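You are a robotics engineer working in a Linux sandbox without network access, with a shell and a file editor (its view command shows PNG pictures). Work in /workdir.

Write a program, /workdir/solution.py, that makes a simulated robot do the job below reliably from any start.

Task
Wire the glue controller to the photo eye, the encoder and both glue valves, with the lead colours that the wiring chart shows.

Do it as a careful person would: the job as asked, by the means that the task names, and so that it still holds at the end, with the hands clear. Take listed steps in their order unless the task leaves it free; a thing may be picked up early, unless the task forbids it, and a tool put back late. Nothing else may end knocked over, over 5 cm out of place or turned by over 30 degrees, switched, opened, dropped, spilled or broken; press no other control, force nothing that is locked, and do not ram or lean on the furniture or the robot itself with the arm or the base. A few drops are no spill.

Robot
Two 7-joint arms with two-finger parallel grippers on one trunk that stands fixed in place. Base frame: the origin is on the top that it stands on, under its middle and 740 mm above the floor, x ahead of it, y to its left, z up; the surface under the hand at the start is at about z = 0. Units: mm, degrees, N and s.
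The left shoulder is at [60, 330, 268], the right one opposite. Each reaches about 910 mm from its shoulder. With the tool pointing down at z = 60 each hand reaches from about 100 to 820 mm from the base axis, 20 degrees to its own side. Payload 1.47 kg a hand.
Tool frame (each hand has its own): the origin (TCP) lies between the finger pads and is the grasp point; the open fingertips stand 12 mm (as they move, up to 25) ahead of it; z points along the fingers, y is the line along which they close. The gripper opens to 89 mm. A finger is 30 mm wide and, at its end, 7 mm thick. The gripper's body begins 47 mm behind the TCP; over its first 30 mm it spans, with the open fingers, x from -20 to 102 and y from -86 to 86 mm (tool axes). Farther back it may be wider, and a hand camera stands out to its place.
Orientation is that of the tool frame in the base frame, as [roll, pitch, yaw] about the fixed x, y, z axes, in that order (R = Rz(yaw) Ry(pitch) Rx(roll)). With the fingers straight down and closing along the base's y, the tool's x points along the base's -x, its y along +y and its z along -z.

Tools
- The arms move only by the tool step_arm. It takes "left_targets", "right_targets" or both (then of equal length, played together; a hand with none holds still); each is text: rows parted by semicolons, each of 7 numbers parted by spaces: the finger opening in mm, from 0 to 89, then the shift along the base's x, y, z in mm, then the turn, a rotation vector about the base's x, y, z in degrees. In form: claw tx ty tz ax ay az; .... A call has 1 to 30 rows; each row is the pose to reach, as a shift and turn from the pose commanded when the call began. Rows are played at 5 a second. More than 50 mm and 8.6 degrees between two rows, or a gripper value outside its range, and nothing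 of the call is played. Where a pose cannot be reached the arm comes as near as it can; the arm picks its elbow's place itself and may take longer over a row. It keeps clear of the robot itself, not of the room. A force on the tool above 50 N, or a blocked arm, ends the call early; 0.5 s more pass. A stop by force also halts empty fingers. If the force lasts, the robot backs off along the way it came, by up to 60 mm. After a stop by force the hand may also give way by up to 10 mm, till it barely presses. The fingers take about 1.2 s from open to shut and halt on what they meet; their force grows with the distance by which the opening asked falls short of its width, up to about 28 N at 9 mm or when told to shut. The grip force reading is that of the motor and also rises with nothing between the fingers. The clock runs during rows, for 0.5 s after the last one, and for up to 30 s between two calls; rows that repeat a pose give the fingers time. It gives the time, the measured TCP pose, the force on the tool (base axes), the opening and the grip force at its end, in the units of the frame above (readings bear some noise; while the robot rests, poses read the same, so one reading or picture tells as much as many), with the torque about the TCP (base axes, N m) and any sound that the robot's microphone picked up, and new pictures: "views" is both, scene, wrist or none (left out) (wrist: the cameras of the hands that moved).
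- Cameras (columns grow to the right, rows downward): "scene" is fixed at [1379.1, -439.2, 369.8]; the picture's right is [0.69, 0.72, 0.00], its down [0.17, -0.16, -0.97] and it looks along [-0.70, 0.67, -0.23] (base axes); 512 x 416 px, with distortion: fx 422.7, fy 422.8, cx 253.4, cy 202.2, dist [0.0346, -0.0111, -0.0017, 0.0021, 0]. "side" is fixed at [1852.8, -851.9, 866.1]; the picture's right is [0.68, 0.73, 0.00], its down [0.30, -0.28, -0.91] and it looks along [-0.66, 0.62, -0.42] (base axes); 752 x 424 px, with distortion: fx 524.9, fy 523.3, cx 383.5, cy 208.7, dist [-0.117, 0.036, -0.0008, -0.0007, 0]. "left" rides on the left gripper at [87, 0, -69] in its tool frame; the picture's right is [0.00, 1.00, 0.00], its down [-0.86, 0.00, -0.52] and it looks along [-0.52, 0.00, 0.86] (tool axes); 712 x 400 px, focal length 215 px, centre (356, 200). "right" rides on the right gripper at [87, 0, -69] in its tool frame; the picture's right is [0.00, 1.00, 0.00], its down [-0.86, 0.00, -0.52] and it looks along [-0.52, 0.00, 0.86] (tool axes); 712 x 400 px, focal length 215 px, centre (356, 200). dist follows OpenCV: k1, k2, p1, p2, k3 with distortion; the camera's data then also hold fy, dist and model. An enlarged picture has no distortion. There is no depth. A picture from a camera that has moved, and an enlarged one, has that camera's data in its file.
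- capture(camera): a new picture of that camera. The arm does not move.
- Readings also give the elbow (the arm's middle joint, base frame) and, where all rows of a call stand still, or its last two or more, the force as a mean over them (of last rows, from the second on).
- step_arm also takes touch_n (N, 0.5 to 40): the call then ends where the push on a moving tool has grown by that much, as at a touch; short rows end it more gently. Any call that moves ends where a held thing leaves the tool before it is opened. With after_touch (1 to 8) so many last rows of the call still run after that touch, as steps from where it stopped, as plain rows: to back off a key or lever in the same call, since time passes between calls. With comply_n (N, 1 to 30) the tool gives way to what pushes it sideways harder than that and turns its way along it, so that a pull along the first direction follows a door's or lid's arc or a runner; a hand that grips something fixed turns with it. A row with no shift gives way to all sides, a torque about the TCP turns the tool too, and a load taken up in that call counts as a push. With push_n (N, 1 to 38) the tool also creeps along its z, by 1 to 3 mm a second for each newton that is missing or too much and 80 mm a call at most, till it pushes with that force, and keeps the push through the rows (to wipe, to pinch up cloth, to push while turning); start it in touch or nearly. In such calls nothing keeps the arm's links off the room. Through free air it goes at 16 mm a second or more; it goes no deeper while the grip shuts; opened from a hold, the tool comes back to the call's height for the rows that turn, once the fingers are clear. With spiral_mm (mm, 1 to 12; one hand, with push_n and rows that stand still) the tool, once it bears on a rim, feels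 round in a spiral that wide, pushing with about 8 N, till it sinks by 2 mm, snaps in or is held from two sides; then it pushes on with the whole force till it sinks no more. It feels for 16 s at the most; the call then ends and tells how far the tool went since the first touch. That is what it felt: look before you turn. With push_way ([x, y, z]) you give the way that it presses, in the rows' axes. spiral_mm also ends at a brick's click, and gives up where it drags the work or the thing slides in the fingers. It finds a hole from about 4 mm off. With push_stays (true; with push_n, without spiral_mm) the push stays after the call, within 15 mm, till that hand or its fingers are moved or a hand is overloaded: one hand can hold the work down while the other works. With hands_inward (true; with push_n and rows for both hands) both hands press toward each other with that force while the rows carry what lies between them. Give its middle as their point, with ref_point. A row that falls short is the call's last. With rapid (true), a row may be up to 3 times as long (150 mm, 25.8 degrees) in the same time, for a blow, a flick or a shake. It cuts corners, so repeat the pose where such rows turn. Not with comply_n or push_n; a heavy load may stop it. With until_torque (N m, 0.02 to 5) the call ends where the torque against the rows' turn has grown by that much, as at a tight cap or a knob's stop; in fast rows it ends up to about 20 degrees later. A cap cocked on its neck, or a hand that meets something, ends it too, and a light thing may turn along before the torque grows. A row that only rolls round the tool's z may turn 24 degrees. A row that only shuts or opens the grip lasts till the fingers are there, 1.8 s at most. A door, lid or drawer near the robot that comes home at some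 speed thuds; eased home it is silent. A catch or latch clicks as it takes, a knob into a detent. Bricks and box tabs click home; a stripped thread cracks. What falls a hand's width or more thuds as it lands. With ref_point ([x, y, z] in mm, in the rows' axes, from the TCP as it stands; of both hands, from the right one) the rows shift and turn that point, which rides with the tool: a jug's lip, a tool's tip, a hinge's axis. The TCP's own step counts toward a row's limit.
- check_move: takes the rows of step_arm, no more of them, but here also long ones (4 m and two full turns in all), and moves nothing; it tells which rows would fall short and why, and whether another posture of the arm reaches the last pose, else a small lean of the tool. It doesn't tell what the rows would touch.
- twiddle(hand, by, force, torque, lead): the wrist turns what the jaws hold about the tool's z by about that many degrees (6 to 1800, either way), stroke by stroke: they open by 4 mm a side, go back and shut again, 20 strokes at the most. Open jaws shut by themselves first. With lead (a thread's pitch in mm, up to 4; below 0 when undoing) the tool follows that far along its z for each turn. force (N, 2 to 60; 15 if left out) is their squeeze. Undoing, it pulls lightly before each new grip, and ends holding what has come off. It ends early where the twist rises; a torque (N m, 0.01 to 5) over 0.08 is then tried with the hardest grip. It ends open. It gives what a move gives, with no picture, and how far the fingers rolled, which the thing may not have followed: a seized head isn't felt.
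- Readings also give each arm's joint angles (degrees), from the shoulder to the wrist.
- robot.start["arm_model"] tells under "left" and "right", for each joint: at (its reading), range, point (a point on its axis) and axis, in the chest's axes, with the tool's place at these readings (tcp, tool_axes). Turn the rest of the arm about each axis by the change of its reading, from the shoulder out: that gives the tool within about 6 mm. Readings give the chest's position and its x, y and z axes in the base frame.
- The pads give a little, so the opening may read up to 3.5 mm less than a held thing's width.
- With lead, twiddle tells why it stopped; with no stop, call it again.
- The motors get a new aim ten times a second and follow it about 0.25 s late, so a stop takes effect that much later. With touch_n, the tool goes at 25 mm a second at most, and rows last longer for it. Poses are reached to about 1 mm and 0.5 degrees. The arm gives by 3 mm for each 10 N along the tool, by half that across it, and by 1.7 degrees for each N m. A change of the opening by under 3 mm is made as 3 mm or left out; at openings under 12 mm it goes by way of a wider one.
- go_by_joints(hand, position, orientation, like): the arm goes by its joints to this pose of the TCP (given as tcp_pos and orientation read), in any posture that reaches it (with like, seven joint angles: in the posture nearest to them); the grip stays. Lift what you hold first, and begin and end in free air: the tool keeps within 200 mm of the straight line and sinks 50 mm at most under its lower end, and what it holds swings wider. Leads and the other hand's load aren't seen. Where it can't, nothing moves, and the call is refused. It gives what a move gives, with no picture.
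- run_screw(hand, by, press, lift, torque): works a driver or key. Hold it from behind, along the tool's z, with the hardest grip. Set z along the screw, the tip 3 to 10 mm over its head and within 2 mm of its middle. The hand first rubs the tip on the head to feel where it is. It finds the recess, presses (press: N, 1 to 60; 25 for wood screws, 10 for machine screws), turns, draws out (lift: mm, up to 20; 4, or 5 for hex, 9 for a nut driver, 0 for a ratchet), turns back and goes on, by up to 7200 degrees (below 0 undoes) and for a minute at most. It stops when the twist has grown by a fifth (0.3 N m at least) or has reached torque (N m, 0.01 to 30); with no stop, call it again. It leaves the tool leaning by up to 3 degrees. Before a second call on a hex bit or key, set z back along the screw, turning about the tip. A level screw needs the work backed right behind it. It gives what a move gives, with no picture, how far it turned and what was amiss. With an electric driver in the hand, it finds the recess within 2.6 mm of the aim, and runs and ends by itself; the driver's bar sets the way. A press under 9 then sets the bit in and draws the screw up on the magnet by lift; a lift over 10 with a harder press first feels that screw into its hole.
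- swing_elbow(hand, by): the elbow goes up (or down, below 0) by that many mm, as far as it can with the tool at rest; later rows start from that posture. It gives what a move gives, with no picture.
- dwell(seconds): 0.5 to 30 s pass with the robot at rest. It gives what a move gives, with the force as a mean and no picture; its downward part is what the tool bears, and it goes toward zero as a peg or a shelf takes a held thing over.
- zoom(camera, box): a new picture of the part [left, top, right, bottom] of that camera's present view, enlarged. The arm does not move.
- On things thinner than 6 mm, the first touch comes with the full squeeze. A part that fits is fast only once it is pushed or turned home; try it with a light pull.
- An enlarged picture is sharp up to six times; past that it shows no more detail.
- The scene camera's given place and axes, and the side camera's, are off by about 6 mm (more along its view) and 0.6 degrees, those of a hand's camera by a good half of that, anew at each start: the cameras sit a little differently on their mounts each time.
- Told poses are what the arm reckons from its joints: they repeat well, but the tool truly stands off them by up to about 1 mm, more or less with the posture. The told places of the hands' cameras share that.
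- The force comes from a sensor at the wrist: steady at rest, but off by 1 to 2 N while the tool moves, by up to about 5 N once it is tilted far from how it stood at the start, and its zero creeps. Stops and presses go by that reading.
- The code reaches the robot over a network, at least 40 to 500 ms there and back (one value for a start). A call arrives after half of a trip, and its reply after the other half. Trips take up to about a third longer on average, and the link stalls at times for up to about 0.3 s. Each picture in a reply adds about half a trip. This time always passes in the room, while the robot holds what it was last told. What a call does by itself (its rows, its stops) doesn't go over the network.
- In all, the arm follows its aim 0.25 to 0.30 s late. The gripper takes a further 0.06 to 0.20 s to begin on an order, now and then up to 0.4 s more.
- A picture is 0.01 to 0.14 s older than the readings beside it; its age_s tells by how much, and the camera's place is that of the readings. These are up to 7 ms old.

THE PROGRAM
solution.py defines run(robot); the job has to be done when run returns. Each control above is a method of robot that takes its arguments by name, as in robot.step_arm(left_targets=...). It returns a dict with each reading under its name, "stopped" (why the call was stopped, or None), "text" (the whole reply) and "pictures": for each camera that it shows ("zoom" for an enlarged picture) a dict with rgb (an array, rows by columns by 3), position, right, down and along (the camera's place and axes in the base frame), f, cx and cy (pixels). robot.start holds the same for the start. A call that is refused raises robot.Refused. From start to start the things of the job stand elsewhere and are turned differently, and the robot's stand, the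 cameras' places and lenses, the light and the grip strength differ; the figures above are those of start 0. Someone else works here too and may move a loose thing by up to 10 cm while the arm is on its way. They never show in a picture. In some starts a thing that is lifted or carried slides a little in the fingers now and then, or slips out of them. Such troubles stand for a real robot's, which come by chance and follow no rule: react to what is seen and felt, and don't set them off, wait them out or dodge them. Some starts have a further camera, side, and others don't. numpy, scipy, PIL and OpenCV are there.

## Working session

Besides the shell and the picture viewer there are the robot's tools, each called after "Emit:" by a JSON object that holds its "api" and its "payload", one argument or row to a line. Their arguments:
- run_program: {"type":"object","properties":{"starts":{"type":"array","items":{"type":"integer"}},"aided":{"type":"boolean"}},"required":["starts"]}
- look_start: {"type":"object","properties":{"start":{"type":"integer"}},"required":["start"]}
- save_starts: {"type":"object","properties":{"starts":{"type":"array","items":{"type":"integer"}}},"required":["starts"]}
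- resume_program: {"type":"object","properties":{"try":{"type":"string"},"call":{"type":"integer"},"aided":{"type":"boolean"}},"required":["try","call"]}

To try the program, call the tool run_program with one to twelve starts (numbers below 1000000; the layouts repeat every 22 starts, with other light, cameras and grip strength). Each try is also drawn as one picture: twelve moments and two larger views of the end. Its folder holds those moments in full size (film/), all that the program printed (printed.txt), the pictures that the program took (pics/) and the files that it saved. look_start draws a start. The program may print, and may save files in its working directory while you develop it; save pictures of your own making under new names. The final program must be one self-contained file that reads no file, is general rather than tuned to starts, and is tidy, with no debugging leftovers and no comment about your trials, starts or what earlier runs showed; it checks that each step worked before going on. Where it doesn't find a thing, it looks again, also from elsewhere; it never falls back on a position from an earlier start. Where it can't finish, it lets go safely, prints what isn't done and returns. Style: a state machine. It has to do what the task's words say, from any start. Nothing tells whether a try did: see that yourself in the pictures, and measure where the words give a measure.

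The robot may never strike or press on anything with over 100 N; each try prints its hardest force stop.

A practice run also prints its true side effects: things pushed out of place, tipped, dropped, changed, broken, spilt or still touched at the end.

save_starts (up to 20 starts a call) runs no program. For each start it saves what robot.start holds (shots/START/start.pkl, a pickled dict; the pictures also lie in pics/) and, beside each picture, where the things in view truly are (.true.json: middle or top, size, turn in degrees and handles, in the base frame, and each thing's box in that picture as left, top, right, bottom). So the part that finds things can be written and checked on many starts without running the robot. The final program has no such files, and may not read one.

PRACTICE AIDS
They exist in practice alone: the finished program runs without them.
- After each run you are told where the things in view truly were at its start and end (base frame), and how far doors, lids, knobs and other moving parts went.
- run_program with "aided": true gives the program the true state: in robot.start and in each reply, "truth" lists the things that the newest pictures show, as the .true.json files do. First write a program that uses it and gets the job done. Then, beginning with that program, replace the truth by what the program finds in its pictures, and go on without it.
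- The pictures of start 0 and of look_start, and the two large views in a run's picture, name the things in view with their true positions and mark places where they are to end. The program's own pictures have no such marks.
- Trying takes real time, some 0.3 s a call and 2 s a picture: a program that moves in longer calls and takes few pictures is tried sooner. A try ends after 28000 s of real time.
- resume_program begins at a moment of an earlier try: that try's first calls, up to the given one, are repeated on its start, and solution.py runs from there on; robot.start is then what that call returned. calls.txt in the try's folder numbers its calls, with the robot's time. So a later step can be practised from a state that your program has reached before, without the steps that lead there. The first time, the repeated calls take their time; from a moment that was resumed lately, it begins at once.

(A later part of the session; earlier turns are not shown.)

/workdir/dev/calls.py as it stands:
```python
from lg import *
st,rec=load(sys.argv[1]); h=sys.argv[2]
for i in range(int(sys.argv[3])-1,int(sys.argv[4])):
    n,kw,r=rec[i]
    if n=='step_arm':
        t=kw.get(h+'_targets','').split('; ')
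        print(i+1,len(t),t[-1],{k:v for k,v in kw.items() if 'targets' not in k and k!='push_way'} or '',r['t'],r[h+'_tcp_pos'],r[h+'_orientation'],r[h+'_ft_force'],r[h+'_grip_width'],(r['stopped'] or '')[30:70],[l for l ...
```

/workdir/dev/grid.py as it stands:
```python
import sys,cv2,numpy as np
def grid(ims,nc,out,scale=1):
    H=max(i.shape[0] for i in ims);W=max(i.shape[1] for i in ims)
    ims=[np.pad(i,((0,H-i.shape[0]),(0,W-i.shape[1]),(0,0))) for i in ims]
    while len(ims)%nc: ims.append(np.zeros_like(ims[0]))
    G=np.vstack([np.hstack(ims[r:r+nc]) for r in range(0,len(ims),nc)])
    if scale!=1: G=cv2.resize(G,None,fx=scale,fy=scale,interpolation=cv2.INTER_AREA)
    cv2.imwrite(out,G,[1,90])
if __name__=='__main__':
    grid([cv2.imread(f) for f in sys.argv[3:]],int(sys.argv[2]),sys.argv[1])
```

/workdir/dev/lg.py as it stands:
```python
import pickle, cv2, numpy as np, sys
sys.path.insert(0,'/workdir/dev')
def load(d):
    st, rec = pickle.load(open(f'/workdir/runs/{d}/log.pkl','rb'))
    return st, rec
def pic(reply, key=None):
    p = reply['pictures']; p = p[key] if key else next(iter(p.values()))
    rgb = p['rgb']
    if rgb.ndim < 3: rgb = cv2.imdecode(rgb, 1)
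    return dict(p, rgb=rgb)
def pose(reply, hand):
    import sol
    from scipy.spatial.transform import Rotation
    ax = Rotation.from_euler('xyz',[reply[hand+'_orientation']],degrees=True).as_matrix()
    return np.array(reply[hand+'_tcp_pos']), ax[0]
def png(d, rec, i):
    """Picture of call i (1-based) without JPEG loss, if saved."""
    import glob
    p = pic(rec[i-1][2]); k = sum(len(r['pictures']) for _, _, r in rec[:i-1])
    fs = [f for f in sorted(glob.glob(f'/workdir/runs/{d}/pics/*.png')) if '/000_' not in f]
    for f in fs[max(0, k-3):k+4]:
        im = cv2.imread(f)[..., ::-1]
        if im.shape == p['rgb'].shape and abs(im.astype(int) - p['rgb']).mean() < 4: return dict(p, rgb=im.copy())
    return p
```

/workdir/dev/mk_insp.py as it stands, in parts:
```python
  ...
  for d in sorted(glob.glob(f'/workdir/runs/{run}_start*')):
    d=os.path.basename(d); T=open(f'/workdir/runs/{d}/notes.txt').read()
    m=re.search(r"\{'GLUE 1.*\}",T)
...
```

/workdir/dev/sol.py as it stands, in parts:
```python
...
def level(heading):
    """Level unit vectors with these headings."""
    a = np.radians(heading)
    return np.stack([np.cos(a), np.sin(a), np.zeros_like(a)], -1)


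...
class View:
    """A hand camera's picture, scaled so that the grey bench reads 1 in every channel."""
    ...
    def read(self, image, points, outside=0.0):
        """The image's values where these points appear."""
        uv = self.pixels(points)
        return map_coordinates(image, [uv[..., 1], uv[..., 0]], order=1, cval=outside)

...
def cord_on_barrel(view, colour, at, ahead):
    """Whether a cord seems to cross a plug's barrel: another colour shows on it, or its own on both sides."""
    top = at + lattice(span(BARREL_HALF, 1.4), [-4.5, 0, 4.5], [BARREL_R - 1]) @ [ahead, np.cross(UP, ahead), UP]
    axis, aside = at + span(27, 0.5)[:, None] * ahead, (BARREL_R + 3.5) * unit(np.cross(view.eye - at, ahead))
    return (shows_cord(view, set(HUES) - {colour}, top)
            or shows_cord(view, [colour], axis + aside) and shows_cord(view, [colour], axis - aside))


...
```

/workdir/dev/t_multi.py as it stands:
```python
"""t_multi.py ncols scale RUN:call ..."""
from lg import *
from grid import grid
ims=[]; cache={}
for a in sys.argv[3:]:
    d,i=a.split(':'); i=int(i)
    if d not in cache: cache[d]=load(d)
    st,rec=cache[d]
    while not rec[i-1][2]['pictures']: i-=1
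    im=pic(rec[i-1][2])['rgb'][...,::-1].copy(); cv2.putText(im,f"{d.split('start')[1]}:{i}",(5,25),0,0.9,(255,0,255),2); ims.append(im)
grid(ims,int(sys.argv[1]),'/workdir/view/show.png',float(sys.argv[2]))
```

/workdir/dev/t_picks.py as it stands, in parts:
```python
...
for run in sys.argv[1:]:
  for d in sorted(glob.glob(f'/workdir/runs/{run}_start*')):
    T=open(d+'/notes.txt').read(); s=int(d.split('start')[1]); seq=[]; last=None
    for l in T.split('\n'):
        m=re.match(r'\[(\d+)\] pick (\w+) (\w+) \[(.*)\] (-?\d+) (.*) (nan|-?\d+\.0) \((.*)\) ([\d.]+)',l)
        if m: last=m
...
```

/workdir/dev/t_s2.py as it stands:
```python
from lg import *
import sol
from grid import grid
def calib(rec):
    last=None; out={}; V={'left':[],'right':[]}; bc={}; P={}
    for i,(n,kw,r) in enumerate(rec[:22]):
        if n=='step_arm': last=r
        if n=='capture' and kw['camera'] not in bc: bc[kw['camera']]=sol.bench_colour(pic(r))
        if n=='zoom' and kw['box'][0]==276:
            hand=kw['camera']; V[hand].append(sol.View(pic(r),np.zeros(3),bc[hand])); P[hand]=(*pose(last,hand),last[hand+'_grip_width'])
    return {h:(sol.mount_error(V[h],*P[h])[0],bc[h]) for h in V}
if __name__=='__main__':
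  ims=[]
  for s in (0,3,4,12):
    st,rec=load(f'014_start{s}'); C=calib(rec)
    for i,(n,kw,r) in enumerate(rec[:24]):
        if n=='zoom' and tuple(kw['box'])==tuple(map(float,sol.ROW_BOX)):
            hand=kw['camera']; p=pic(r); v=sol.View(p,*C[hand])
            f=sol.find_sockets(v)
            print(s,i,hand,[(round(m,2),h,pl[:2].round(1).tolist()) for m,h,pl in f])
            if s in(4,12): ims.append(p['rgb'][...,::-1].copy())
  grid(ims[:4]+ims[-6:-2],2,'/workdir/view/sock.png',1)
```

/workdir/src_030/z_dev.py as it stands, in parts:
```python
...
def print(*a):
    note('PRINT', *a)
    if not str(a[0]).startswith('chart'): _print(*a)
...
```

Emit:
{"api": "run_program", "payload": {
  "starts": [79,81,82,83,84,85,86,87,88,89,90,91]
}}

```text
start 79: the program ran to its end; ended at 469 s after 260 calls; force stops 0; side effects: none; picture: runs/034_start79/film.png
truly, at the start (base frame, mm): yellow lead middle [654.0, -85.0, 3.0]; yellow plug middle [672.0, 104.0, 7.0], turned -164.0 degrees; yellow plug middle [720.0, 73.0, 7.0], turned -34.0 degrees; green lead middle [632.0, 438.0, 3.0]; green plug middle [640.0, 252.0, 7.0], turned -32.0 degrees; green plug middle [695.0, 263.0, 7.0], turned -164.0 degrees; red lead middle [746.0, 393.0, 3.0]; red plug middle [754.0, 207.0, 7.0], turned -166.0 degrees; red plug middle [809.0, 218.0, 7.0], turned -164.0 degrees; blue lead middle [831.0, -90.0, 3.0]; blue plug middle [791.0, 91.0, 7.0], turned 2.0 degrees; blue plug middle [846.0, 95.0, 7.0], turned -48.0 degrees; wiring chart middle [328.0, 28.0, 133.0], turned 100.0 degrees
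truly, at the end (base frame, mm): yellow lead middle [679.0, -55.0, 31.0]; yellow plug middle [569.0, -195.0, 45.0], turned -85.0 degrees; yellow plug middle [570.0, 123.0, 45.0], turned -89.0 degrees; green lead middle [644.0, 426.0, 17.0]; green plug middle [569.0, 231.0, 45.0], turned 92.0 degrees; green plug middle [569.0, 495.0, 45.0], turned 92.0 degrees; red lead middle [724.0, 227.0, 18.0]; red plug middle [569.0, 365.0, 45.0], turned 91.0 degrees; red plug middle [569.0, 69.0, 45.0], turned 98.0 degrees; blue lead middle [741.0, 61.0, 18.0]; blue plug middle [569.0, -65.0, 45.0], turned 90.0 degrees; blue plug middle [569.0, 177.0, 45.0], turned -90.0 degrees
Setback: the plug cannot be seen in the fingers
All four leads are plugged in.

start 81: the program ran to its end; ended at 476 s after 266 calls; force stops 0; side effects: none; picture: runs/034_start81/film.png
truly, at the start (base frame, mm): yellow lead middle [674.0, -74.0, 3.0]; yellow plug middle [605.0, 99.0, 7.0], turned -135.0 degrees; yellow plug middle [660.0, 112.0, 7.0], turned 11.0 degrees; green lead middle [673.0, 483.0, 3.0]; green plug middle [575.0, 317.0, 7.0], turned -32.0 degrees; green plug middle [630.0, 311.0, 7.0], turned -16.0 degrees; red lead middle [689.0, 323.0, 3.0]; red plug middle [719.0, 139.0, 7.0], turned -159.0 degrees; red plug middle [773.0, 156.0, 7.0], turned -153.0 degrees; blue lead middle [831.0, -168.0, 3.0]; blue plug middle [762.0, 5.0, 7.0], turned 11.0 degrees; blue plug middle [816.0, 18.0, 7.0], turned -64.0 degrees; wiring chart middle [274.0, -26.0, 133.0], turned 89.0 degrees
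truly, at the end (base frame, mm): yellow lead middle [676.0, -44.0, 15.0]; yellow plug middle [569.0, 123.0, 45.0], turned 89.0 degrees; yellow plug middle [569.0, -195.0, 45.0], turned 90.0 degrees; green lead middle [708.0, 371.0, 18.0]; green plug middle [569.0, 231.0, 45.0], turned 91.0 degrees; green plug middle [569.0, 495.0, 45.0], turned 91.0 degrees; red lead middle [640.0, 272.0, 16.0]; red plug middle [569.0, 69.0, 45.0], turned 93.0 degrees; red plug middle [569.0, 365.0, 45.0], turned 92.0 degrees; blue lead middle [741.0, 51.0, 16.0]; blue plug middle [569.0, -65.0, 45.0], turned 89.0 degrees; blue plug middle [569.0, 177.0, 45.0], turned -90.0 degrees
All four leads are plugged in.

start 82: the program ran to its end; ended at 416 s after 236 calls; force stops 0; side effects: none; picture: runs/034_start82/film.png
truly, at the start (base frame, mm): yellow lead middle [597.0, -56.0, 28.0]; yellow plug middle [614.0, 116.0, 7.0], turned -36.0 degrees; yellow plug middle [668.0, 99.0, 7.0], turned -19.0 degrees; green lead middle [647.0, 498.0, 3.0]; green plug middle [649.0, 312.0, 7.0], turned -34.0 degrees; green plug middle [704.0, 321.0, 7.0], turned -165.0 degrees; red lead middle [750.0, 454.0, 3.0]; red plug middle [771.0, 270.0, 7.0], turned -162.0 degrees; red plug middle [825.0, 284.0, 7.0], turned -160.0 degrees; blue lead middle [740.0, -67.0, 3.0]; blue plug middle [775.0, 115.0, 7.0], turned -22.0 degrees; blue plug middle [828.0, 97.0, 7.0], turned -71.0 degrees; wiring chart middle [305.0, 78.0, 133.0], turned 95.0 degrees
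truly, at the end (base frame, mm): yellow lead middle [586.0, -96.0, 38.0]; yellow plug middle [569.0, -195.0, 45.0], turned -85.0 degrees; yellow plug middle [569.0, 123.0, 45.0], turned 90.0 degrees; green lead middle [636.0, 424.0, 16.0]; green plug middle [569.0, 231.0, 45.0], turned -137.0 degrees; green plug middle [569.0, 495.0, 45.0], turned 92.0 degrees; red lead middle [734.0, 221.0, 15.0]; red plug middle [569.0, 365.0, 45.0], turned -96.0 degrees; red plug middle [569.0, 69.0, 45.0], turned 91.0 degrees; blue lead middle [641.0, -12.0, 22.0]; blue plug middle [569.0, 177.0, 45.0], turned 89.0 degrees; blue plug middle [569.0, -65.0, 45.0], turned 91.0 degrees
All four leads are plugged in.

start 83: the program ran to its end; ended at 455 s after 219 calls; force stops 0; side effects: none; picture: runs/034_start83/film.png
truly, at the start (base frame, mm): yellow lead middle [729.0, -185.0, 3.0]; yellow plug middle [637.0, -23.0, 7.0], turned -127.0 degrees; yellow plug middle [690.0, -3.0, 7.0], turned 19.0 degrees; green lead middle [629.0, 362.0, 3.0]; green plug middle [648.0, 177.0, 7.0], turned 3.0 degrees; green plug middle [702.0, 192.0, 7.0], turned -158.0 degrees; red lead middle [726.0, 384.0, 3.0]; red plug middle [786.0, 208.0, 7.0], turned -151.0 degrees; red plug middle [835.0, 233.0, 7.0], turned -149.0 degrees; blue lead middle [834.0, -173.0, 3.0]; blue plug middle [771.0, 2.0, 7.0], turned 9.0 degrees; blue plug middle [826.0, 13.0, 7.0], turned -67.0 degrees; wiring chart middle [313.0, 1.0, 133.0], turned 89.0 degrees
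truly, at the end (base frame, mm): yellow lead middle [730.0, -23.0, 16.0]; yellow plug middle [569.0, -195.0, 45.0], turned -88.0 degrees; yellow plug middle [569.0, 123.0, 45.0], turned -90.0 degrees; green lead middle [642.0, 427.0, 16.0]; green plug middle [569.0, 231.0, 45.0], turned 93.0 degrees; green plug middle [569.0, 495.0, 45.0], turned 91.0 degrees; red lead middle [647.0, 275.0, 26.0]; red plug middle [569.0, 69.0, 45.0], turned 92.0 degrees; red plug middle [569.0, 365.0, 45.0], turned 90.0 degrees; blue lead middle [734.0, 20.0, 17.0]; blue plug middle [569.0, -65.0, 45.0], turned 86.0 degrees; blue plug middle [569.0, 177.0, 45.0], turned -90.0 degrees
All four leads are plugged in.

start 84: the program ran to its end; ended at 565 s after 308 calls; force stops 0; side effects: none; picture: runs/034_start84/film.png
truly, at the start (base frame, mm): yellow lead middle [676.0, -139.0, 3.0]; yellow plug middle [637.0, 43.0, 7.0], turned -150.0 degrees; yellow plug middle [694.0, 47.0, 7.0], turned 1.0 degrees; green lead middle [609.0, 334.0, 2.0]; green plug middle [613.0, 146.0, 7.0], turned 19.0 degrees; green plug middle [663.0, 171.0, 7.0], turned -150.0 degrees; red lead middle [669.0, 462.0, 3.0]; red plug middle [750.0, 294.0, 7.0], turned -143.0 degrees; red plug middle [796.0, 326.0, 7.0], turned -141.0 degrees; blue lead middle [765.0, -58.0, 3.0]; blue plug middle [778.0, 128.0, 7.0], turned -16.0 degrees; blue plug middle [832.0, 114.0, 7.0], turned -140.0 degrees; wiring chart middle [295.0, 129.0, 133.0], turned 93.0 degrees
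truly, at the end (base frame, mm): yellow lead middle [619.0, -90.0, 15.0]; yellow plug middle [569.0, 123.0, 45.0], turned 91.0 degrees; yellow plug middle [569.0, -195.0, 45.0], turned 89.0 degrees; green lead middle [648.0, 393.0, 29.0]; green plug middle [569.0, 495.0, 45.0], turned -90.0 degrees; green plug middle [569.0, 231.0, 45.0], turned 95.0 degrees; red lead middle [734.0, 221.0, 15.0]; red plug middle [569.0, 365.0, 45.0], turned 92.0 degrees; red plug middle [569.0, 69.0, 45.0], turned 98.0 degrees; blue lead middle [718.0, 49.0, 17.0]; blue plug middle [569.0, 177.0, 45.0], turned 89.0 degrees; blue plug middle [569.0, -65.0, 45.0], turned 90.0 degrees
Setback: the fingers came down on something
Setback: the fingers came down on something
Setback: a move was stopped: stopped in row 3 (left hand): the force on the tool changed by as much as was asked; the commanded pose now lies on the row's line, as far along as the tool got
All four leads are plugged in.

start 85: the program ran to its end; ended at 475 s after 259 calls; force stops 0; side effects: none; picture: runs/034_start85/film.png
truly, at the start (base frame, mm): yellow lead middle [671.0, -214.0, 3.0]; yellow plug middle [639.0, -30.0, 7.0], turned -147.0 degrees; yellow plug middle [695.0, -29.0, 7.0], turned 23.0 degrees; green lead middle [647.0, 348.0, 3.0]; green plug middle [599.0, 164.0, 7.0], turned -48.0 degrees; green plug middle [655.0, 173.0, 7.0], turned -168.0 degrees; red lead middle [828.0, 447.0, 3.0]; red plug middle [738.0, 284.0, 7.0], turned 163.0 degrees; red plug middle [791.0, 265.0, 7.0], turned 161.0 degrees; blue lead middle [728.0, -80.0, 3.0]; blue plug middle [754.0, 105.0, 7.0], turned 163.0 degrees; blue plug middle [808.0, 88.0, 7.0], turned 166.0 degrees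; wiring chart middle [312.0, 87.0, 133.0], turned 98.0 degrees
truly, at the end (base frame, mm): yellow lead middle [731.0, -37.0, 15.0]; yellow plug middle [569.0, -195.0, 45.0], turned 87.0 degrees; yellow plug middle [569.0, 123.0, 45.0], turned 89.0 degrees; green lead middle [715.0, 367.0, 15.0]; green plug middle [569.0, 231.0, 45.0], turned -91.0 degrees; green plug middle [569.0, 495.0, 45.0], turned 91.0 degrees; red lead middle [734.0, 220.0, 16.0]; red plug middle [569.0, 365.0, 45.0], turned -92.0 degrees; red plug middle [569.0, 69.0, 45.0], turned -91.0 degrees; blue lead middle [712.0, 37.0, 19.0]; blue plug middle [569.0, 177.0, 45.0], turned 89.0 degrees; blue plug middle [569.0, -65.0, 45.0], turned 90.0 degrees
All four leads are plugged in.

start 86: the program ran to its end; ended at 488 s after 224 calls; force stops 0; side effects: none; picture: runs/034_start86/film.png
truly, at the start (base frame, mm): yellow lead middle [577.0, -192.0, 30.0]; yellow plug middle [614.0, -18.0, 7.0], turned -43.0 degrees; yellow plug middle [660.0, -50.0, 7.0], turned -37.0 degrees; green lead middle [699.0, 301.0, 3.0]; green plug middle [673.0, 116.0, 7.0], turned -43.0 degrees; green plug middle [729.0, 117.0, 7.0], turned -174.0 degrees; red lead middle [743.0, 526.0, 3.0]; red plug middle [764.0, 342.0, 7.0], turned -162.0 degrees; red plug middle [818.0, 356.0, 7.0], turned -160.0 degrees; blue lead middle [747.0, -191.0, 3.0]; blue plug middle [783.0, -9.0, 7.0], turned -22.0 degrees; blue plug middle [835.0, -28.0, 7.0], turned -72.0 degrees; wiring chart middle [302.0, -20.0, 133.0], turned 84.0 degrees
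truly, at the end (base frame, mm): yellow lead middle [650.0, -66.0, 27.0]; yellow plug middle [569.0, -195.0, 45.0], turned -89.0 degrees; yellow plug middle [569.0, 123.0, 45.0], turned 90.0 degrees; green lead middle [713.0, 364.0, 17.0]; green plug middle [569.0, 231.0, 45.0], turned 99.0 degrees; green plug middle [569.0, 495.0, 45.0], turned -96.0 degrees; red lead middle [735.0, 221.0, 16.0]; red plug middle [569.0, 365.0, 45.0], turned 92.0 degrees; red plug middle [569.0, 69.0, 45.0], turned 91.0 degrees; blue lead middle [741.0, 52.0, 16.0]; blue plug middle [569.0, -65.0, 45.0], turned 86.0 degrees; blue plug middle [569.0, 177.0, 45.0], turned -88.0 degrees
All four leads are plugged in.

start 87: the program ran to its end; ended at 527 s after 276 calls; force stops 0; side effects: none; picture: runs/034_start87/film.png
truly, at the start (base frame, mm): yellow lead middle [623.0, -128.0, 3.0]; yellow plug middle [602.0, 57.0, 7.0], turned -150.0 degrees; yellow plug middle [658.0, 55.0, 7.0], turned -4.0 degrees; green lead middle [647.0, 483.0, 3.0]; green plug middle [629.0, 294.0, 7.0], turned -56.0 degrees; green plug middle [681.0, 316.0, 7.0], turned -154.0 degrees; red lead middle [777.0, 360.0, 3.0]; red plug middle [717.0, 184.0, 7.0], turned 172.0 degrees; red plug middle [772.0, 174.0, 7.0], turned 175.0 degrees; blue lead middle [709.0, -196.0, 3.0]; blue plug middle [757.0, -16.0, 7.0], turned -26.0 degrees; blue plug middle [808.0, -38.0, 7.0], turned -77.0 degrees; wiring chart middle [300.0, 30.0, 133.0], turned 97.0 degrees
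truly, at the end (base frame, mm): yellow lead middle [725.0, -18.0, 23.0]; yellow plug middle [569.0, 123.0, 45.0], turned 90.0 degrees; yellow plug middle [569.0, -195.0, 45.0], turned -89.0 degrees; green lead middle [673.0, 398.0, 26.0]; green plug middle [569.0, 231.0, 45.0], turned -92.0 degrees; green plug middle [569.0, 495.0, 45.0], turned 90.0 degrees; red lead middle [735.0, 220.0, 16.0]; red plug middle [569.0, 365.0, 45.0], turned 119.0 degrees; red plug middle [569.0, 69.0, 45.0], turned -89.0 degrees; blue lead middle [736.0, 25.0, 17.0]; blue plug middle [569.0, -65.0, 45.0], turned -89.0 degrees; blue plug middle [569.0, 177.0, 45.0], turned -90.0 degrees
Setback: a move was stopped: stopped in row 8 (left hand): the force on the tool changed by as much as was asked; the commanded pose now lies on the row's line, as far along as the tool got
All four leads are plugged in.

start 88: the program ran to its end; ended at 405 s after 223 calls; force stops 0; side effects: none; picture: runs/034_start88/film.png
truly, at the start (base frame, mm): yellow lead middle [675.0, -183.0, 3.0]; yellow plug middle [637.0, 0.0, 7.0], turned -145.0 degrees; yellow plug middle [694.0, 3.0, 7.0], turned 1.0 degrees; green lead middle [677.0, 362.0, 3.0]; green plug middle [672.0, 175.0, 7.0], turned -36.0 degrees; green plug middle [728.0, 182.0, 7.0], turned -168.0 degrees; red lead middle [777.0, 458.0, 3.0]; red plug middle [750.0, 273.0, 7.0], turned -177.0 degrees; red plug middle [806.0, 274.0, 7.0], turned -175.0 degrees; blue lead middle [802.0, -94.0, 3.0]; blue plug middle [757.0, 86.0, 7.0], turned 3.0 degrees; blue plug middle [813.0, 92.0, 7.0], turned -47.0 degrees; wiring chart middle [322.0, 21.0, 133.0], turned 101.0 degrees
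truly, at the end (base frame, mm): yellow lead middle [729.0, -42.0, 16.0]; yellow plug middle [569.0, -195.0, 45.0], turned -88.0 degrees; yellow plug middle [569.0, 123.0, 45.0], turned -90.0 degrees; green lead middle [674.0, 403.0, 17.0]; green plug middle [569.0, 231.0, 45.0], turned -92.0 degrees; green plug middle [569.0, 495.0, 45.0], turned 92.0 degrees; red lead middle [714.0, 173.0, 16.0]; red plug middle [569.0, 365.0, 45.0], turned 102.0 degrees; red plug middle [569.0, 69.0, 45.0], turned 94.0 degrees; blue lead middle [710.0, 37.0, 17.0]; blue plug middle [569.0, 177.0, 45.0], turned 88.0 degrees; blue plug middle [569.0, -65.0, 45.0], turned 90.0 degrees
All four leads are plugged in.

start 89: the program ran to its end; ended at 515 s after 272 calls; force stops 0; side effects: none; picture: runs/034_start89/film.png
truly, at the start (base frame, mm): yellow lead middle [738.0, -140.0, 3.0]; yellow plug middle [667.0, 32.0, 7.0], turned -134.0 degrees; yellow plug middle [722.0, 45.0, 7.0], turned 12.0 degrees; green lead middle [749.0, 439.0, 3.0]; green plug middle [630.0, 295.0, 7.0], turned -34.0 degrees; green plug middle [678.0, 266.0, 7.0], turned 158.0 degrees; red lead middle [609.0, 295.0, 31.0]; red plug middle [648.0, 118.0, 7.0], turned -149.0 degrees; red plug middle [696.0, 146.0, 7.0], turned -149.0 degrees; blue lead middle [824.0, -15.0, 3.0]; blue plug middle [751.0, 156.0, 7.0], turned 12.0 degrees; blue plug middle [805.0, 170.0, 7.0], turned -37.0 degrees; wiring chart middle [288.0, 101.0, 133.0], turned 90.0 degrees
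truly, at the end (base frame, mm): yellow lead middle [727.0, -24.0, 17.0]; yellow plug middle [569.0, -195.0, 45.0], turned -88.0 degrees; yellow plug middle [569.0, 123.0, 45.0], turned -89.0 degrees; green lead middle [702.0, 357.0, 19.0]; green plug middle [569.0, 231.0, 45.0], turned -92.0 degrees; green plug middle [569.0, 495.0, 45.0], turned -92.0 degrees; red lead middle [697.0, 222.0, 18.0]; red plug middle [569.0, 69.0, 45.0], turned -90.0 degrees; red plug middle [569.0, 365.0, 45.0], turned -90.0 degrees; blue lead middle [709.0, 22.0, 16.0]; blue plug middle [569.0, 177.0, 45.0], turned 87.0 degrees; blue plug middle [569.0, -65.0, 45.0], turned 90.0 degrees
All four leads are plugged in.

start 90: the program ran to its end; ended at 532 s after 276 calls; force stops 0; side effects: none; picture: runs/034_start90/film.png
truly, at the start (base frame, mm): yellow lead middle [603.0, -55.0, 3.0]; yellow plug middle [617.0, 132.0, 7.0], turned -158.0 degrees; yellow plug middle [661.0, 98.0, 7.0], turned -40.0 degrees; green lead middle [731.0, 458.0, 3.0]; green plug middle [629.0, 302.0, 7.0], turned 152.0 degrees; green plug middle [680.0, 281.0, 7.0], turned 165.0 degrees; red lead middle [806.0, 476.0, 3.0]; red plug middle [763.0, 299.0, 7.0], turned 167.0 degrees; red plug middle [813.0, 287.0, 7.0], turned -179.0 degrees; blue lead middle [799.0, -89.0, 3.0]; blue plug middle [741.0, 88.0, 7.0], turned 8.0 degrees; blue plug middle [795.0, 97.0, 7.0], turned -42.0 degrees; wiring chart middle [318.0, 52.0, 133.0], turned 102.0 degrees
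truly, at the end (base frame, mm): yellow lead middle [731.0, -47.0, 14.0]; yellow plug middle [569.0, -195.0, 45.0], turned 90.0 degrees; yellow plug middle [569.0, 123.0, 45.0], turned 88.0 degrees; green lead middle [739.0, 358.0, 16.0]; green plug middle [569.0, 495.0, 45.0], turned 91.0 degrees; green plug middle [569.0, 231.0, 45.0], turned 92.0 degrees; red lead middle [735.0, 223.0, 16.0]; red plug middle [569.0, 365.0, 45.0], turned 91.0 degrees; red plug middle [569.0, 69.0, 45.0], turned 90.0 degrees; blue lead middle [741.0, 49.0, 18.0]; blue plug middle [569.0, -65.0, 45.0], turned 89.0 degrees; blue plug middle [569.0, 177.0, 45.0], turned 92.0 degrees
All four leads are plugged in.

start 91: the program ran to its end; ended at 540 s after 244 calls; force stops 0; side effects: none; picture: runs/034_start91/film.png
truly, at the start (base frame, mm): yellow lead middle [753.0, 0.0, 4.0]; yellow plug middle [636.0, 142.0, 7.0], turned -151.0 degrees; yellow plug middle [682.0, 174.0, 7.0], turned 29.0 degrees; green lead middle [597.0, 467.0, 43.0]; green plug middle [604.0, 305.0, 7.0], turned 11.0 degrees; green plug middle [659.0, 320.0, 7.0], turned -165.0 degrees; red lead middle [688.0, 564.0, 3.0]; red plug middle [755.0, 390.0, 7.0], turned -148.0 degrees; red plug middle [803.0, 418.0, 7.0], turned -145.0 degrees; blue lead middle [775.0, 23.0, 4.0]; blue plug middle [789.0, 203.0, 7.0], turned -7.0 degrees; blue plug middle [843.0, 201.0, 7.0], turned -18.0 degrees; wiring chart middle [312.0, -5.0, 133.0], turned 91.0 degrees
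truly, at the end (base frame, mm): yellow lead middle [696.0, 9.0, 15.0]; yellow plug middle [569.0, 173.0, 45.0], turned 82.0 degrees; yellow plug middle [569.0, -145.0, 45.0], turned 90.0 degrees; green lead middle [721.0, 452.0, 18.0]; green plug middle [569.0, 545.0, 45.0], turned -90.0 degrees; green plug middle [569.0, 281.0, 45.0], turned -90.0 degrees; red lead middle [735.0, 269.0, 16.0]; red plug middle [569.0, 415.0, 45.0], turned 93.0 degrees; red plug middle [569.0, 119.0, 45.0], turned 91.0 degrees; blue lead middle [685.0, 65.0, 17.0]; blue plug middle [569.0, 227.0, 45.0], turned 89.0 degrees; blue plug middle [569.0, -15.0, 45.0], turned -89.0 degrees
All four leads are plugged in.
```

```bash
cd /workdir; for s in 79 84 87; do echo == $s; grep -B6 -A3 "Setback" runs/034_start$s/notes.txt | cut -c1-170; done; grep -l "home from\|unplugged\|leant" runs/034_start*/notes.txt; cd dev; python3 t_arm.py 034 2>&1 | tail -14
```

```text
== 79
[205] pick left blue [709.8 107.7   7. ] 88 GLUE 2 nan (25, -4, False, 6.4) 6.4
[207] pick left blue [709.3 106.6   7. ] 90 GLUE 2 0.0 (4, 0, False, 14.0) 5.4
[211]   down False 1.5 [-5.1 -1.2  5.2]
[212] STOPPED stopped in row 1 (left hand): the held thing left the tool; the commanded pose is now the measured one
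[212]   closed [-3.5 -0.8  2.3] 14.8 [-4.6 -5.2  2.7] 
[215]   in hand None
[215] PRINT Setback: the plug cannot be seen in the fingers
[223] loose 2 b(765,137,15|1.7)
[226] pick left blue [766.2 135.1   7. ] 16 GLUE 2 0.0 (4, 0, False, 14.0) 0.4
[227]   swing from [9.2, 62.8, 16.9, 48.4, -18.7, 67.6, -140.3]
== 84
[57]   in hand [-1.7  0.8]
[57]   socket [ 0.  -0.7] 0.86
[59]   felt 20.4 [ 4.   1.6 -0.3]
[60]   pushed True -1.6 [28.9  0.7 -1.4] 13.6 [-1.3  0.4  0.6 -0.2  3.6  0.4]
[66] loose 2 g(607,152,-63|1.8) g(658,176,-65|1.8) r(790,331,-55|1.8) r(744,300,-55|1.8) b(778,120,78|1.8) b(832,107,77|1.8)
[68] pick right green [608.1 157.3   7. ] -62 SPEED nan (-42, 0, False, 6.4) 9.7
[73] PRINT Setback: the fingers came down on something
[77] loose 2 g(657,177,-66|1.8) g(597,148,-73|1.8) r(744,300,-57|1.8) r(790,332,-56|1.8) b(832,107,77|1.8) b(777,120,78|1.8)
[79] pick left green [659. 180.   7.] -64 SPEED 0.0 (4, 0, False, 14.0) 0.4
[83]   down False -0.5 [-0.1  0.2  0.7]
--
[87]   in hand [-2.5  1.2]
[87]   socket [0.7 1.4] 0.82
[89]   felt 21.2 [-2.5  0.9  0.5]
[90]   pushed True 0.7 [30.2 -0.1 -4.3] 14.0 [-1.8  0.2  1.   0.1  5.3 -0.5]
[97] loose 2 g(597,148,-71|1.8) r(790,332,-57|1.8) r(744,300,-57|1.8) b(832,107,77|1.8) b(777,120,78|1.7)
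[99] tow left [625. 232.   2.] -150 370 [637. 471.  37.  81.   2.  13.]
[102] PRINT Setback: the fingers came down on something
[106] loose 2 g(596,148,-74|1.8) r(744,300,-57|1.8) r(790,332,-56|1.8) b(778,120,78|1.8) b(832,107,77|1.8)
[109] tow left [647. 246.   2.] -135 392 [635. 462.  34.  81.   0.   0.]
[113]   down False 0.6 [-0.8  0.2  2.4]
[114]   closed [-1.4 -0.5  1.6] 2.4 [-0.5 -0.5  0.2] 
[115] PRINT Setback: a move was stopped: stopped in row 3 (left hand): the force on the tool changed by as much as was asked; the commanded pose now lies on the row's lin
[124] loose 2 g(597,148,-71|1.8) r(744,301,-60|1.8) r(790,332,-55|1.8) b(832,107,78|1.8) b(777,120,77|1.7)
[127] tow left [622. 453.   2.] -172 336 [635. 462.  34.  81.   0.   0.]
[131]   down False -0.1 [0.2 0.2 0.5]
== 87
[111]   felt 20.9 [ 0.8  0.3 -1.6]
[112]   pushed True 0.8 [29.  -0.9 -2.3] 13.6 [-1.5 -0.5  0.9 -0.   4.2 -0.3]
[118] loose 2 g(684,305,-115|1.6) r(772,181,-102|1.8) r(717,191,-101|1.8) b(755,-25,68|1.8) b(806,-48,67|1.7)
[120] pick left green [680.4 301.    7. ] -113 ENCODER 0.0 (4, 0, False, 14.0) 0.4
[124]   down False -0.2 [-0.3 -0.3  1.2]
[125]   closed [0.2 0.  0.3] 14.0 [ 0.6 -0.   0.5] 
[127] PRINT Setback: a move was stopped: stopped in row 8 (left hand): the force on the tool changed by as much as was asked; the commanded pose now lies on the row's lin
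[136] loose 2 g(668,289,-136|1.8) r(772,181,-100|1.8) r(717,191,-101|1.8) b(755,-25,68|1.8) b(806,-48,67|1.7)
[139] pick left green [663.2 288.1   7. ] -138 ENCODER 0.0 (4, -8, False, 14.0) 1.2
[143]   down False -0.1 [-0.5 -0.1  2. ]
55.1 117.6 7.7 034_start84 left 265 [11.0, 73.0, 11.0, 42.0] 
59.2 115.7 14.5 034_start85 left 193 [16.0, 71.0, 14.0, 40.0] 
59.4 116.0 10.4 034_start82 left 190 [10.0, 73.0, 15.0, 43.0] 
62.2 117.7 16.4 034_start89 left 207 [12.0, 71.0, 15.0, 40.0] 
63.3 119.6 13.1 034_start81 right 201 [23.0, 72.0, 2.0, 41.0] 
68.2 111.0 20.1 034_start86 right 158 [22.0, 74.0, 0.0, 37.0] 
75.3 88.5 20.4 034_start90 left 90 [34.0, 68.0, 4.0, 46.0] 
77.9 85.3 17.0 034_start83 right 152 [23.0, 73.0, -1.0, 38.0] 
```

```bash
cd /workdir/dev; sed -n '/^\[19[0-9]\]/,/^\[23[0-9]\]/p' ../runs/034_start79/notes.txt | cut -c1-150 | head -20; python3 calls.py 034_start79 left 208 221 | cut -c1-220; python3 t_multi.py 3 0.7 034_start79:205 034_start79:207 034_start79:215 034_start84:68 034_start84:99 034_start84:109
```

```text
208 3 26.00 6.38 -8.70 -31.27 -20.92 4.32 1.24  370.7 [709.3, 92.9, 70.6] [-179.8, 3.8, -90.1] [-0.7, -0.1, 0.2] 26.0  
209 1 26.00 0.00 1.81 -25.94 0.00 0.00 0.00  372.3 [709.3, 94.1, 45.2] [-179.9, 3.8, -90.1] [-0.5, -0.2, 0.6] 26.0  
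210 4 26.00 0.00 1.33 -17.45 0.00 0.00 0.00 {'touch_n': 6} 373.7 [708.1, 94.3, 28.8] [179.8, 3.7, -90.2] [-4.1, -1.3, 3.0] 26.9  
211 1 26.00 0.00 0.00 -2.98 0.00 0.00 0.00  374.5 [708.4, 94.1, 28.0] [179.8, 3.7, -90.1] [-5.1, -1.2, 5.2] 26.9  
212 1 0.00 0.00 0.00 0.00 0.00 0.00 0.00  376.4 [704.7, 90.2, 28.5] [178.8, 3.4, -90.2] [-3.5, -0.8, 2.3] 14.8 the held thing left the tool; the comman 
213 4 0.00 4.56 -0.39 77.13 0.60 -1.20 0.12 {'touch_n': 12} 380.1 [709.0, 89.7, 103.8] [-179.9, 4.1, -90.2] [-3.5, -1.3, -1.3] 14.3  
214 14 0.00 -73.28 88.01 -39.13 0.00 0.00 90.00 {'touch_n': 12} 386.9 [637.4, 178.5, 66.2] [-179.7, 4.2, -0.1] [-0.5, -1.9, 0.5] 13.7  
216 14 0.00 73.28 -85.57 7.39 -0.00 -0.00 -90.00 {'touch_n': 12} 392.8 [709.0, 92.3, 106.0] [-179.9, 4.0, -87.9] [-0.4, 0.1, -0.5] 2.5  the force on the tool changed by as muc ['heard: thud']
217 16 0.00 0.00 0.00 -77.00 0.00 0.00 0.00 {'touch_n': 5} 396.6 [709.0, 92.7, 29.0] [-179.8, 4.0, -87.9] [-0.2, 0.0, 0.5] 2.5  
218 1 19.00 0.00 0.00 0.00 0.00 0.00 0.00  398.6 [709.0, 92.7, 29.2] [-179.8, 4.0, -87.9] [-0.1, 0.0, 0.3] 18.5  
219 3 19.00 0.05 -4.19 59.85 0.00 0.00 0.00  399.8 [707.7, 88.4, 86.7] [180.0, 4.0, -87.9] [-0.6, -0.1, 0.0] 18.5  
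220 1 19.00 1.35 -0.29 2.15 0.00 -0.10 -0.01  400.6 [709.9, 88.5, 90.4] [-179.8, 4.0, -87.9] [-0.6, -0.1, 0.0] 18.5  
221 14 20.00 -72.77 311.75 161.15 -19.99 -20.58 86.24  404.1 [636.8, 399.9, 251.9] [179.9, -22.0, -0.2] [-0.1, 0.1, 0.4] 18.5  
```

View /workdir/view/show.png

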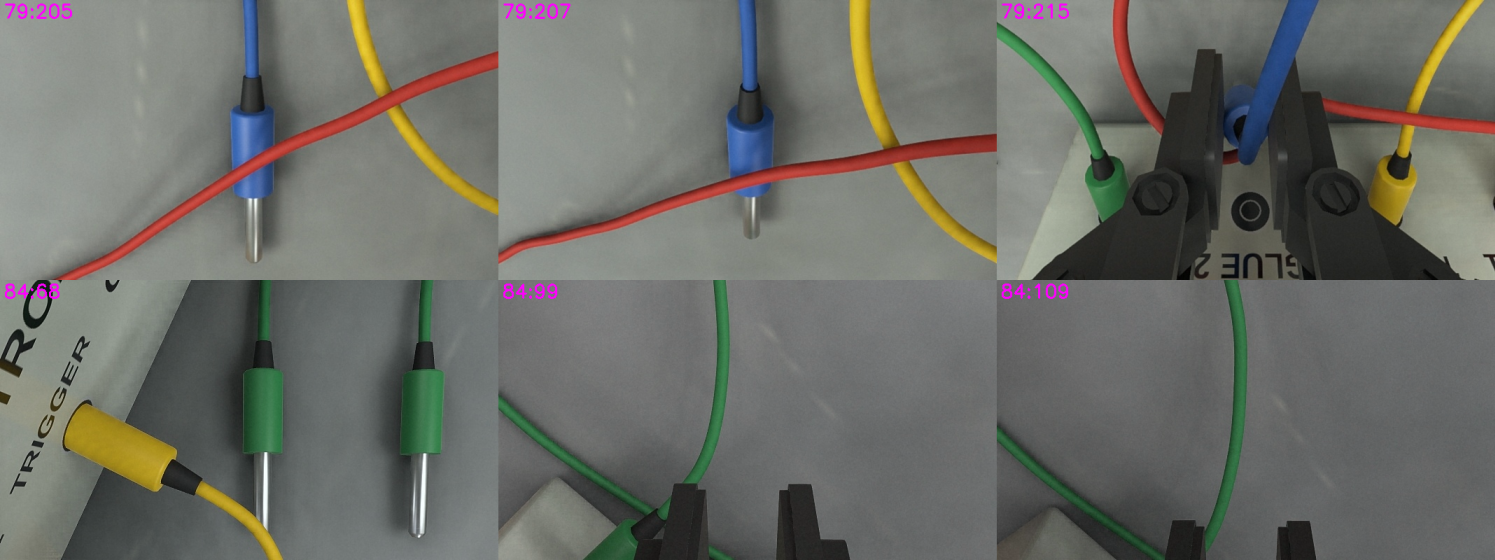

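```bash
cd /workdir/dev; cat > t_cob.py <<'E'
from lg import *
import sol,re,glob,os
from sol import *
from t_s2 import calib
from grid import grid
ims=[]
for run in sys.argv[1:]:
  for d in sorted(glob.glob(f'/workdir/runs/{run}_start*')):
    d=os.path.basename(d); L=open(f'/workdir/runs/{d}/notes.txt').read().split('\n')
    if not any('] pick' in l for l in L): continue
    st,rec=load(d); C=calib(rec)
    for k,l in enumerate(L):
        m=re.match(r'\[(\d+)\] pick (\w+) (\w+) \[(.*)\] (-?\d+) (.*) (nan|-?\d+\.0) \((.*)\) ([\d.]+)',l)
        if not m or '] pick' in L[k+1]: continue
        i=int(m[1]); p=pic(rec[i-1][2]); v=View(p,*C[m[2]]); at=np.array(m[4].split(),float); ah=level(np.array(float(m[5])))
        if cord_on_barrel(v,m[3],at,ah):
            after=[]
            for x in L[k+1:k+12]:
                if '] loose' in x: break
                if 'closed' in x or 'Setback' in x or 'in hand' in x: after.append(x.split('] ',1)[1].strip()[:60])
            print(d,i,m[3],m[7],m[8],m[9],'|',' ; '.join(after))
            im=p['rgb'][40:330,230:480,::-1].copy(); cv2.putText(im,f"{d[1:3]}/{d[9:]}:{i}",(2,18),0,0.6,(255,0,255),2); ims.append(im)
grid(ims,8,'/workdir/view/show.png',0.75)
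E
python3 t_cob.py 023 024 029 030 034; grep -c thud ../runs/034_start*/printed.txt | head -1; python3 - <<'E'
from lg import *
import glob,os
for run in ('029','030','034'):
  for d in sorted(glob.glob(f'/workdir/runs/{run}_start*')):
    d=os.path.basename(d); st,rec=load(d)
    h=[(i+1,l) for i,(n,kw,r) in enumerate(rec) for l in r.get('text','').split('\n') if ('heard' in l and 'snap' not in l) or 'left the tool' in l]
    if h: print(d,[(i,l[:70]) for i,l in h])
E
```

```text
024_start45 165 red nan 17, -8, False, 6.4 9.9 | PRINT Setback: the fingers came down on something
024_start54 166 blue nan 4, -20, False, 6.4 10.9 | closed [-8.8  4.6  5.5] 0.0 [-0.9  0.5  0.7] DRAW ; PRINT Setback: the fingers do not hold the lead as they shou
024_start54 182 blue nan 42, -20, True, 6.4 12.8 | closed [-0.5 -0.2  0.6] 6.4 [ 1.2 -0.1 -0.1] DRAW
030_start72 74 yellow nan 4, 0, False, 6.4 4.8 | closed [ 0.  -0.2  0.2] 6.5 [-0.1 -0.8 -0. ] DRAW
030_start74 161 blue 0.0 4, -4, False, 14.0 5.8 | closed [-1.1 -0.4  3.5] 14.0 [0.7 0.7 1.1] ; in hand [ 3.9 -0.8]
030_start76 206 blue nan 33, -12, False, 14.0 12.4 | closed [-2.7  0.6  4.3] 13.9 [-0.7 -0.4 -0.1] DRAW
034_start79 207 blue 0.0 4, 0, False, 14.0 5.4 | closed [-3.5 -0.8  2.3] 14.8 [-4.6 -5.2  2.7] ; in hand None ; PRINT Setback: the plug cannot be seen in the fingers
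034_start84 160 green nan 4, 0, False, 6.4 4.8 | closed [0.3 0.2 0.1] 6.4 [0.3 0.3 0.1] DRAW
../runs/034_start79/printed.txt:0
029_start64 [(42, 'stopped in row 7 (right hand): the held thing left the tool; the comma')]
029_start67 [(110, 'stopped in row 1 (right hand): the held thing left the tool; the comma')]
034_start79 [(212, 'stopped in row 1 (left hand): the held thing left the tool; the comman'), (216, 'heard: thud')]
```

View /workdir/view/show.png

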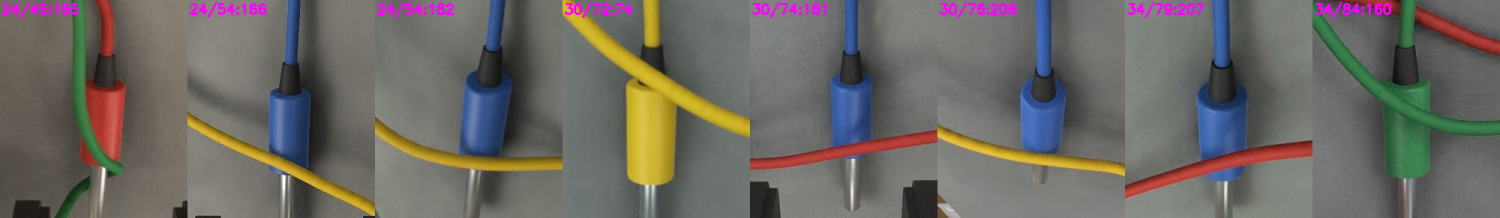

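```bash
cd /workdir/dev; cat > t_closed.py <<'E'
import re,glob,sys,os,numpy as np
R=[]
for run in sys.argv[1:]:
  for d in sorted(glob.glob(f'/workdir/runs/{run}_start*')):
    L=open(d+'/notes.txt').read().split('\n'); pk=''
    for k,l in enumerate(L):
        if '] pick' in l or '] tow' in l: pk=l
        m=re.match(r'\[(\d+)\]   closed \[(.*)\] ([\d.]+) \[(.*)\]',l)
        if not m: continue
        off=np.array(m[4].split(),float); f=np.array(m[2].split(),float); after=[]
        for x in L[k+1:k+10]:
            if '] loose' in x: break
            if 'Setback' in x or 'in hand' in x or 'laid' in x: after.append(x.split('] ',1)[1].strip()[:42])
        R.append((np.linalg.norm(off[:2]),os.path.basename(d),m[1],off,f,m[3],pk[-28:],after[:2]))
R.sort(key=lambda r:-r[0]); print(len(R), np.percentile([r[0] for r in R],[50,90,97]))
for r in R[:14]: print(round(r[0],1),*r[1:])
E
python3 t_closed.py 018 023 024 029 030 034
```

```text
703 [0.64031242 1.22065556 1.74363942]
6.9 034_start79 212 [-4.6 -5.2  2.7] [-3.5 -0.8  2.3] 14.8  0.0 (4, 0, False, 14.0) 5.4 ['in hand None', 'PRINT Setback: the plug cannot be seen in ']
5.1 023_start37 104 [ 3.9 -3.3  3.5] [ 1.5 -2.7  7. ] 14.1  0.0 (4, 0, False, 14.0) 4.4 ['in hand [-1.4 -0.2]', 'in hand [-0.4 -0.2]']
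4.8 030_start59 106 [ 3.6 -3.2  3.6] [-0.4 -1.3  7.6] 14.0  0.0 (4, 0, False, 14.0) 4.6 ['in hand [-2.7  0.8]']
4.2 023_start23 68 [ 3.5 -2.3  2.9] [ 2.2 -1.3  5.6] 14.1  0.0 (4, 0, False, 14.0) 4.6 ['in hand [-2.6  2. ]']
3.7 023_start29 118 [ 3.4 -1.4  3.6] [ 2.4 -0.7  5.4] 14.1  0.0 (4, 0, False, 14.0) 4.9 ['in hand [-1.7  1.2]']
3.5 024_start29 67 [ 3.4 -1.   3.8] [ 2.3 -1.5  6.7] 14.1  0.0 (4, 0, False, 14.0) 4.9 ['in hand [-1.9  1.2]']
3.3 023_start22 176 [ 3.2 -0.9  8.4] [-1.  -0.5 10.1] 0.0 0 (-8, -16, False, 14.0) 4.8 ['PRINT Setback: the fingers do not hold the']
3.2 023_start29 56 [ 2.9 -1.3  8.6] [-1.  -1.4 12.8] 0.0  (33, -16, False, 14.0) 14.9 ['PRINT Setback: the fingers do not hold the']
2.5 023_start29 70 [2.1 1.4 8.6] [-1.8 -0.9  9.9] 0.0  (33, -16, False, 14.0) 16.1 ['PRINT Setback: the fingers do not hold the']
2.5 023_start29 137 [ 2.1 -1.4  3.3] [ 1.  -1.5  5.2] 14.1  0.0 (4, 0, False, 14.0) 4.2 ['in hand [-1.4  0.5]']
2.5 024_start51 64 [ 2.1 -1.3  3.1] [ 2.3 -0.6  5.6] 14.0  0.0 (4, 0, False, 14.0) 4.9 ['in hand [-1.3  0. ]']
2.4 024_start51 83 [ 2.3 -0.8  2.4] [ 0.6 -1.4  3.5] 14.0  0.0 (4, 0, False, 14.0) 4.3 ['in hand [-0.6 -0.2]']
2.1 034_start85 66 [ 0.  -2.1  1.3] [-1.6 -0.1  2.8] 13.9 0.0 (4, -4, False, 14.0) 0.8 ['in hand [-0.4  2.5]']
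2.1 023_start34 81 [ 2.  -0.5  2.6] [ 1.8 -0.1  4.5] 13.7  0.0 (4, 0, False, 14.0) 4.6 ['in hand [-3.2  2. ]']
```

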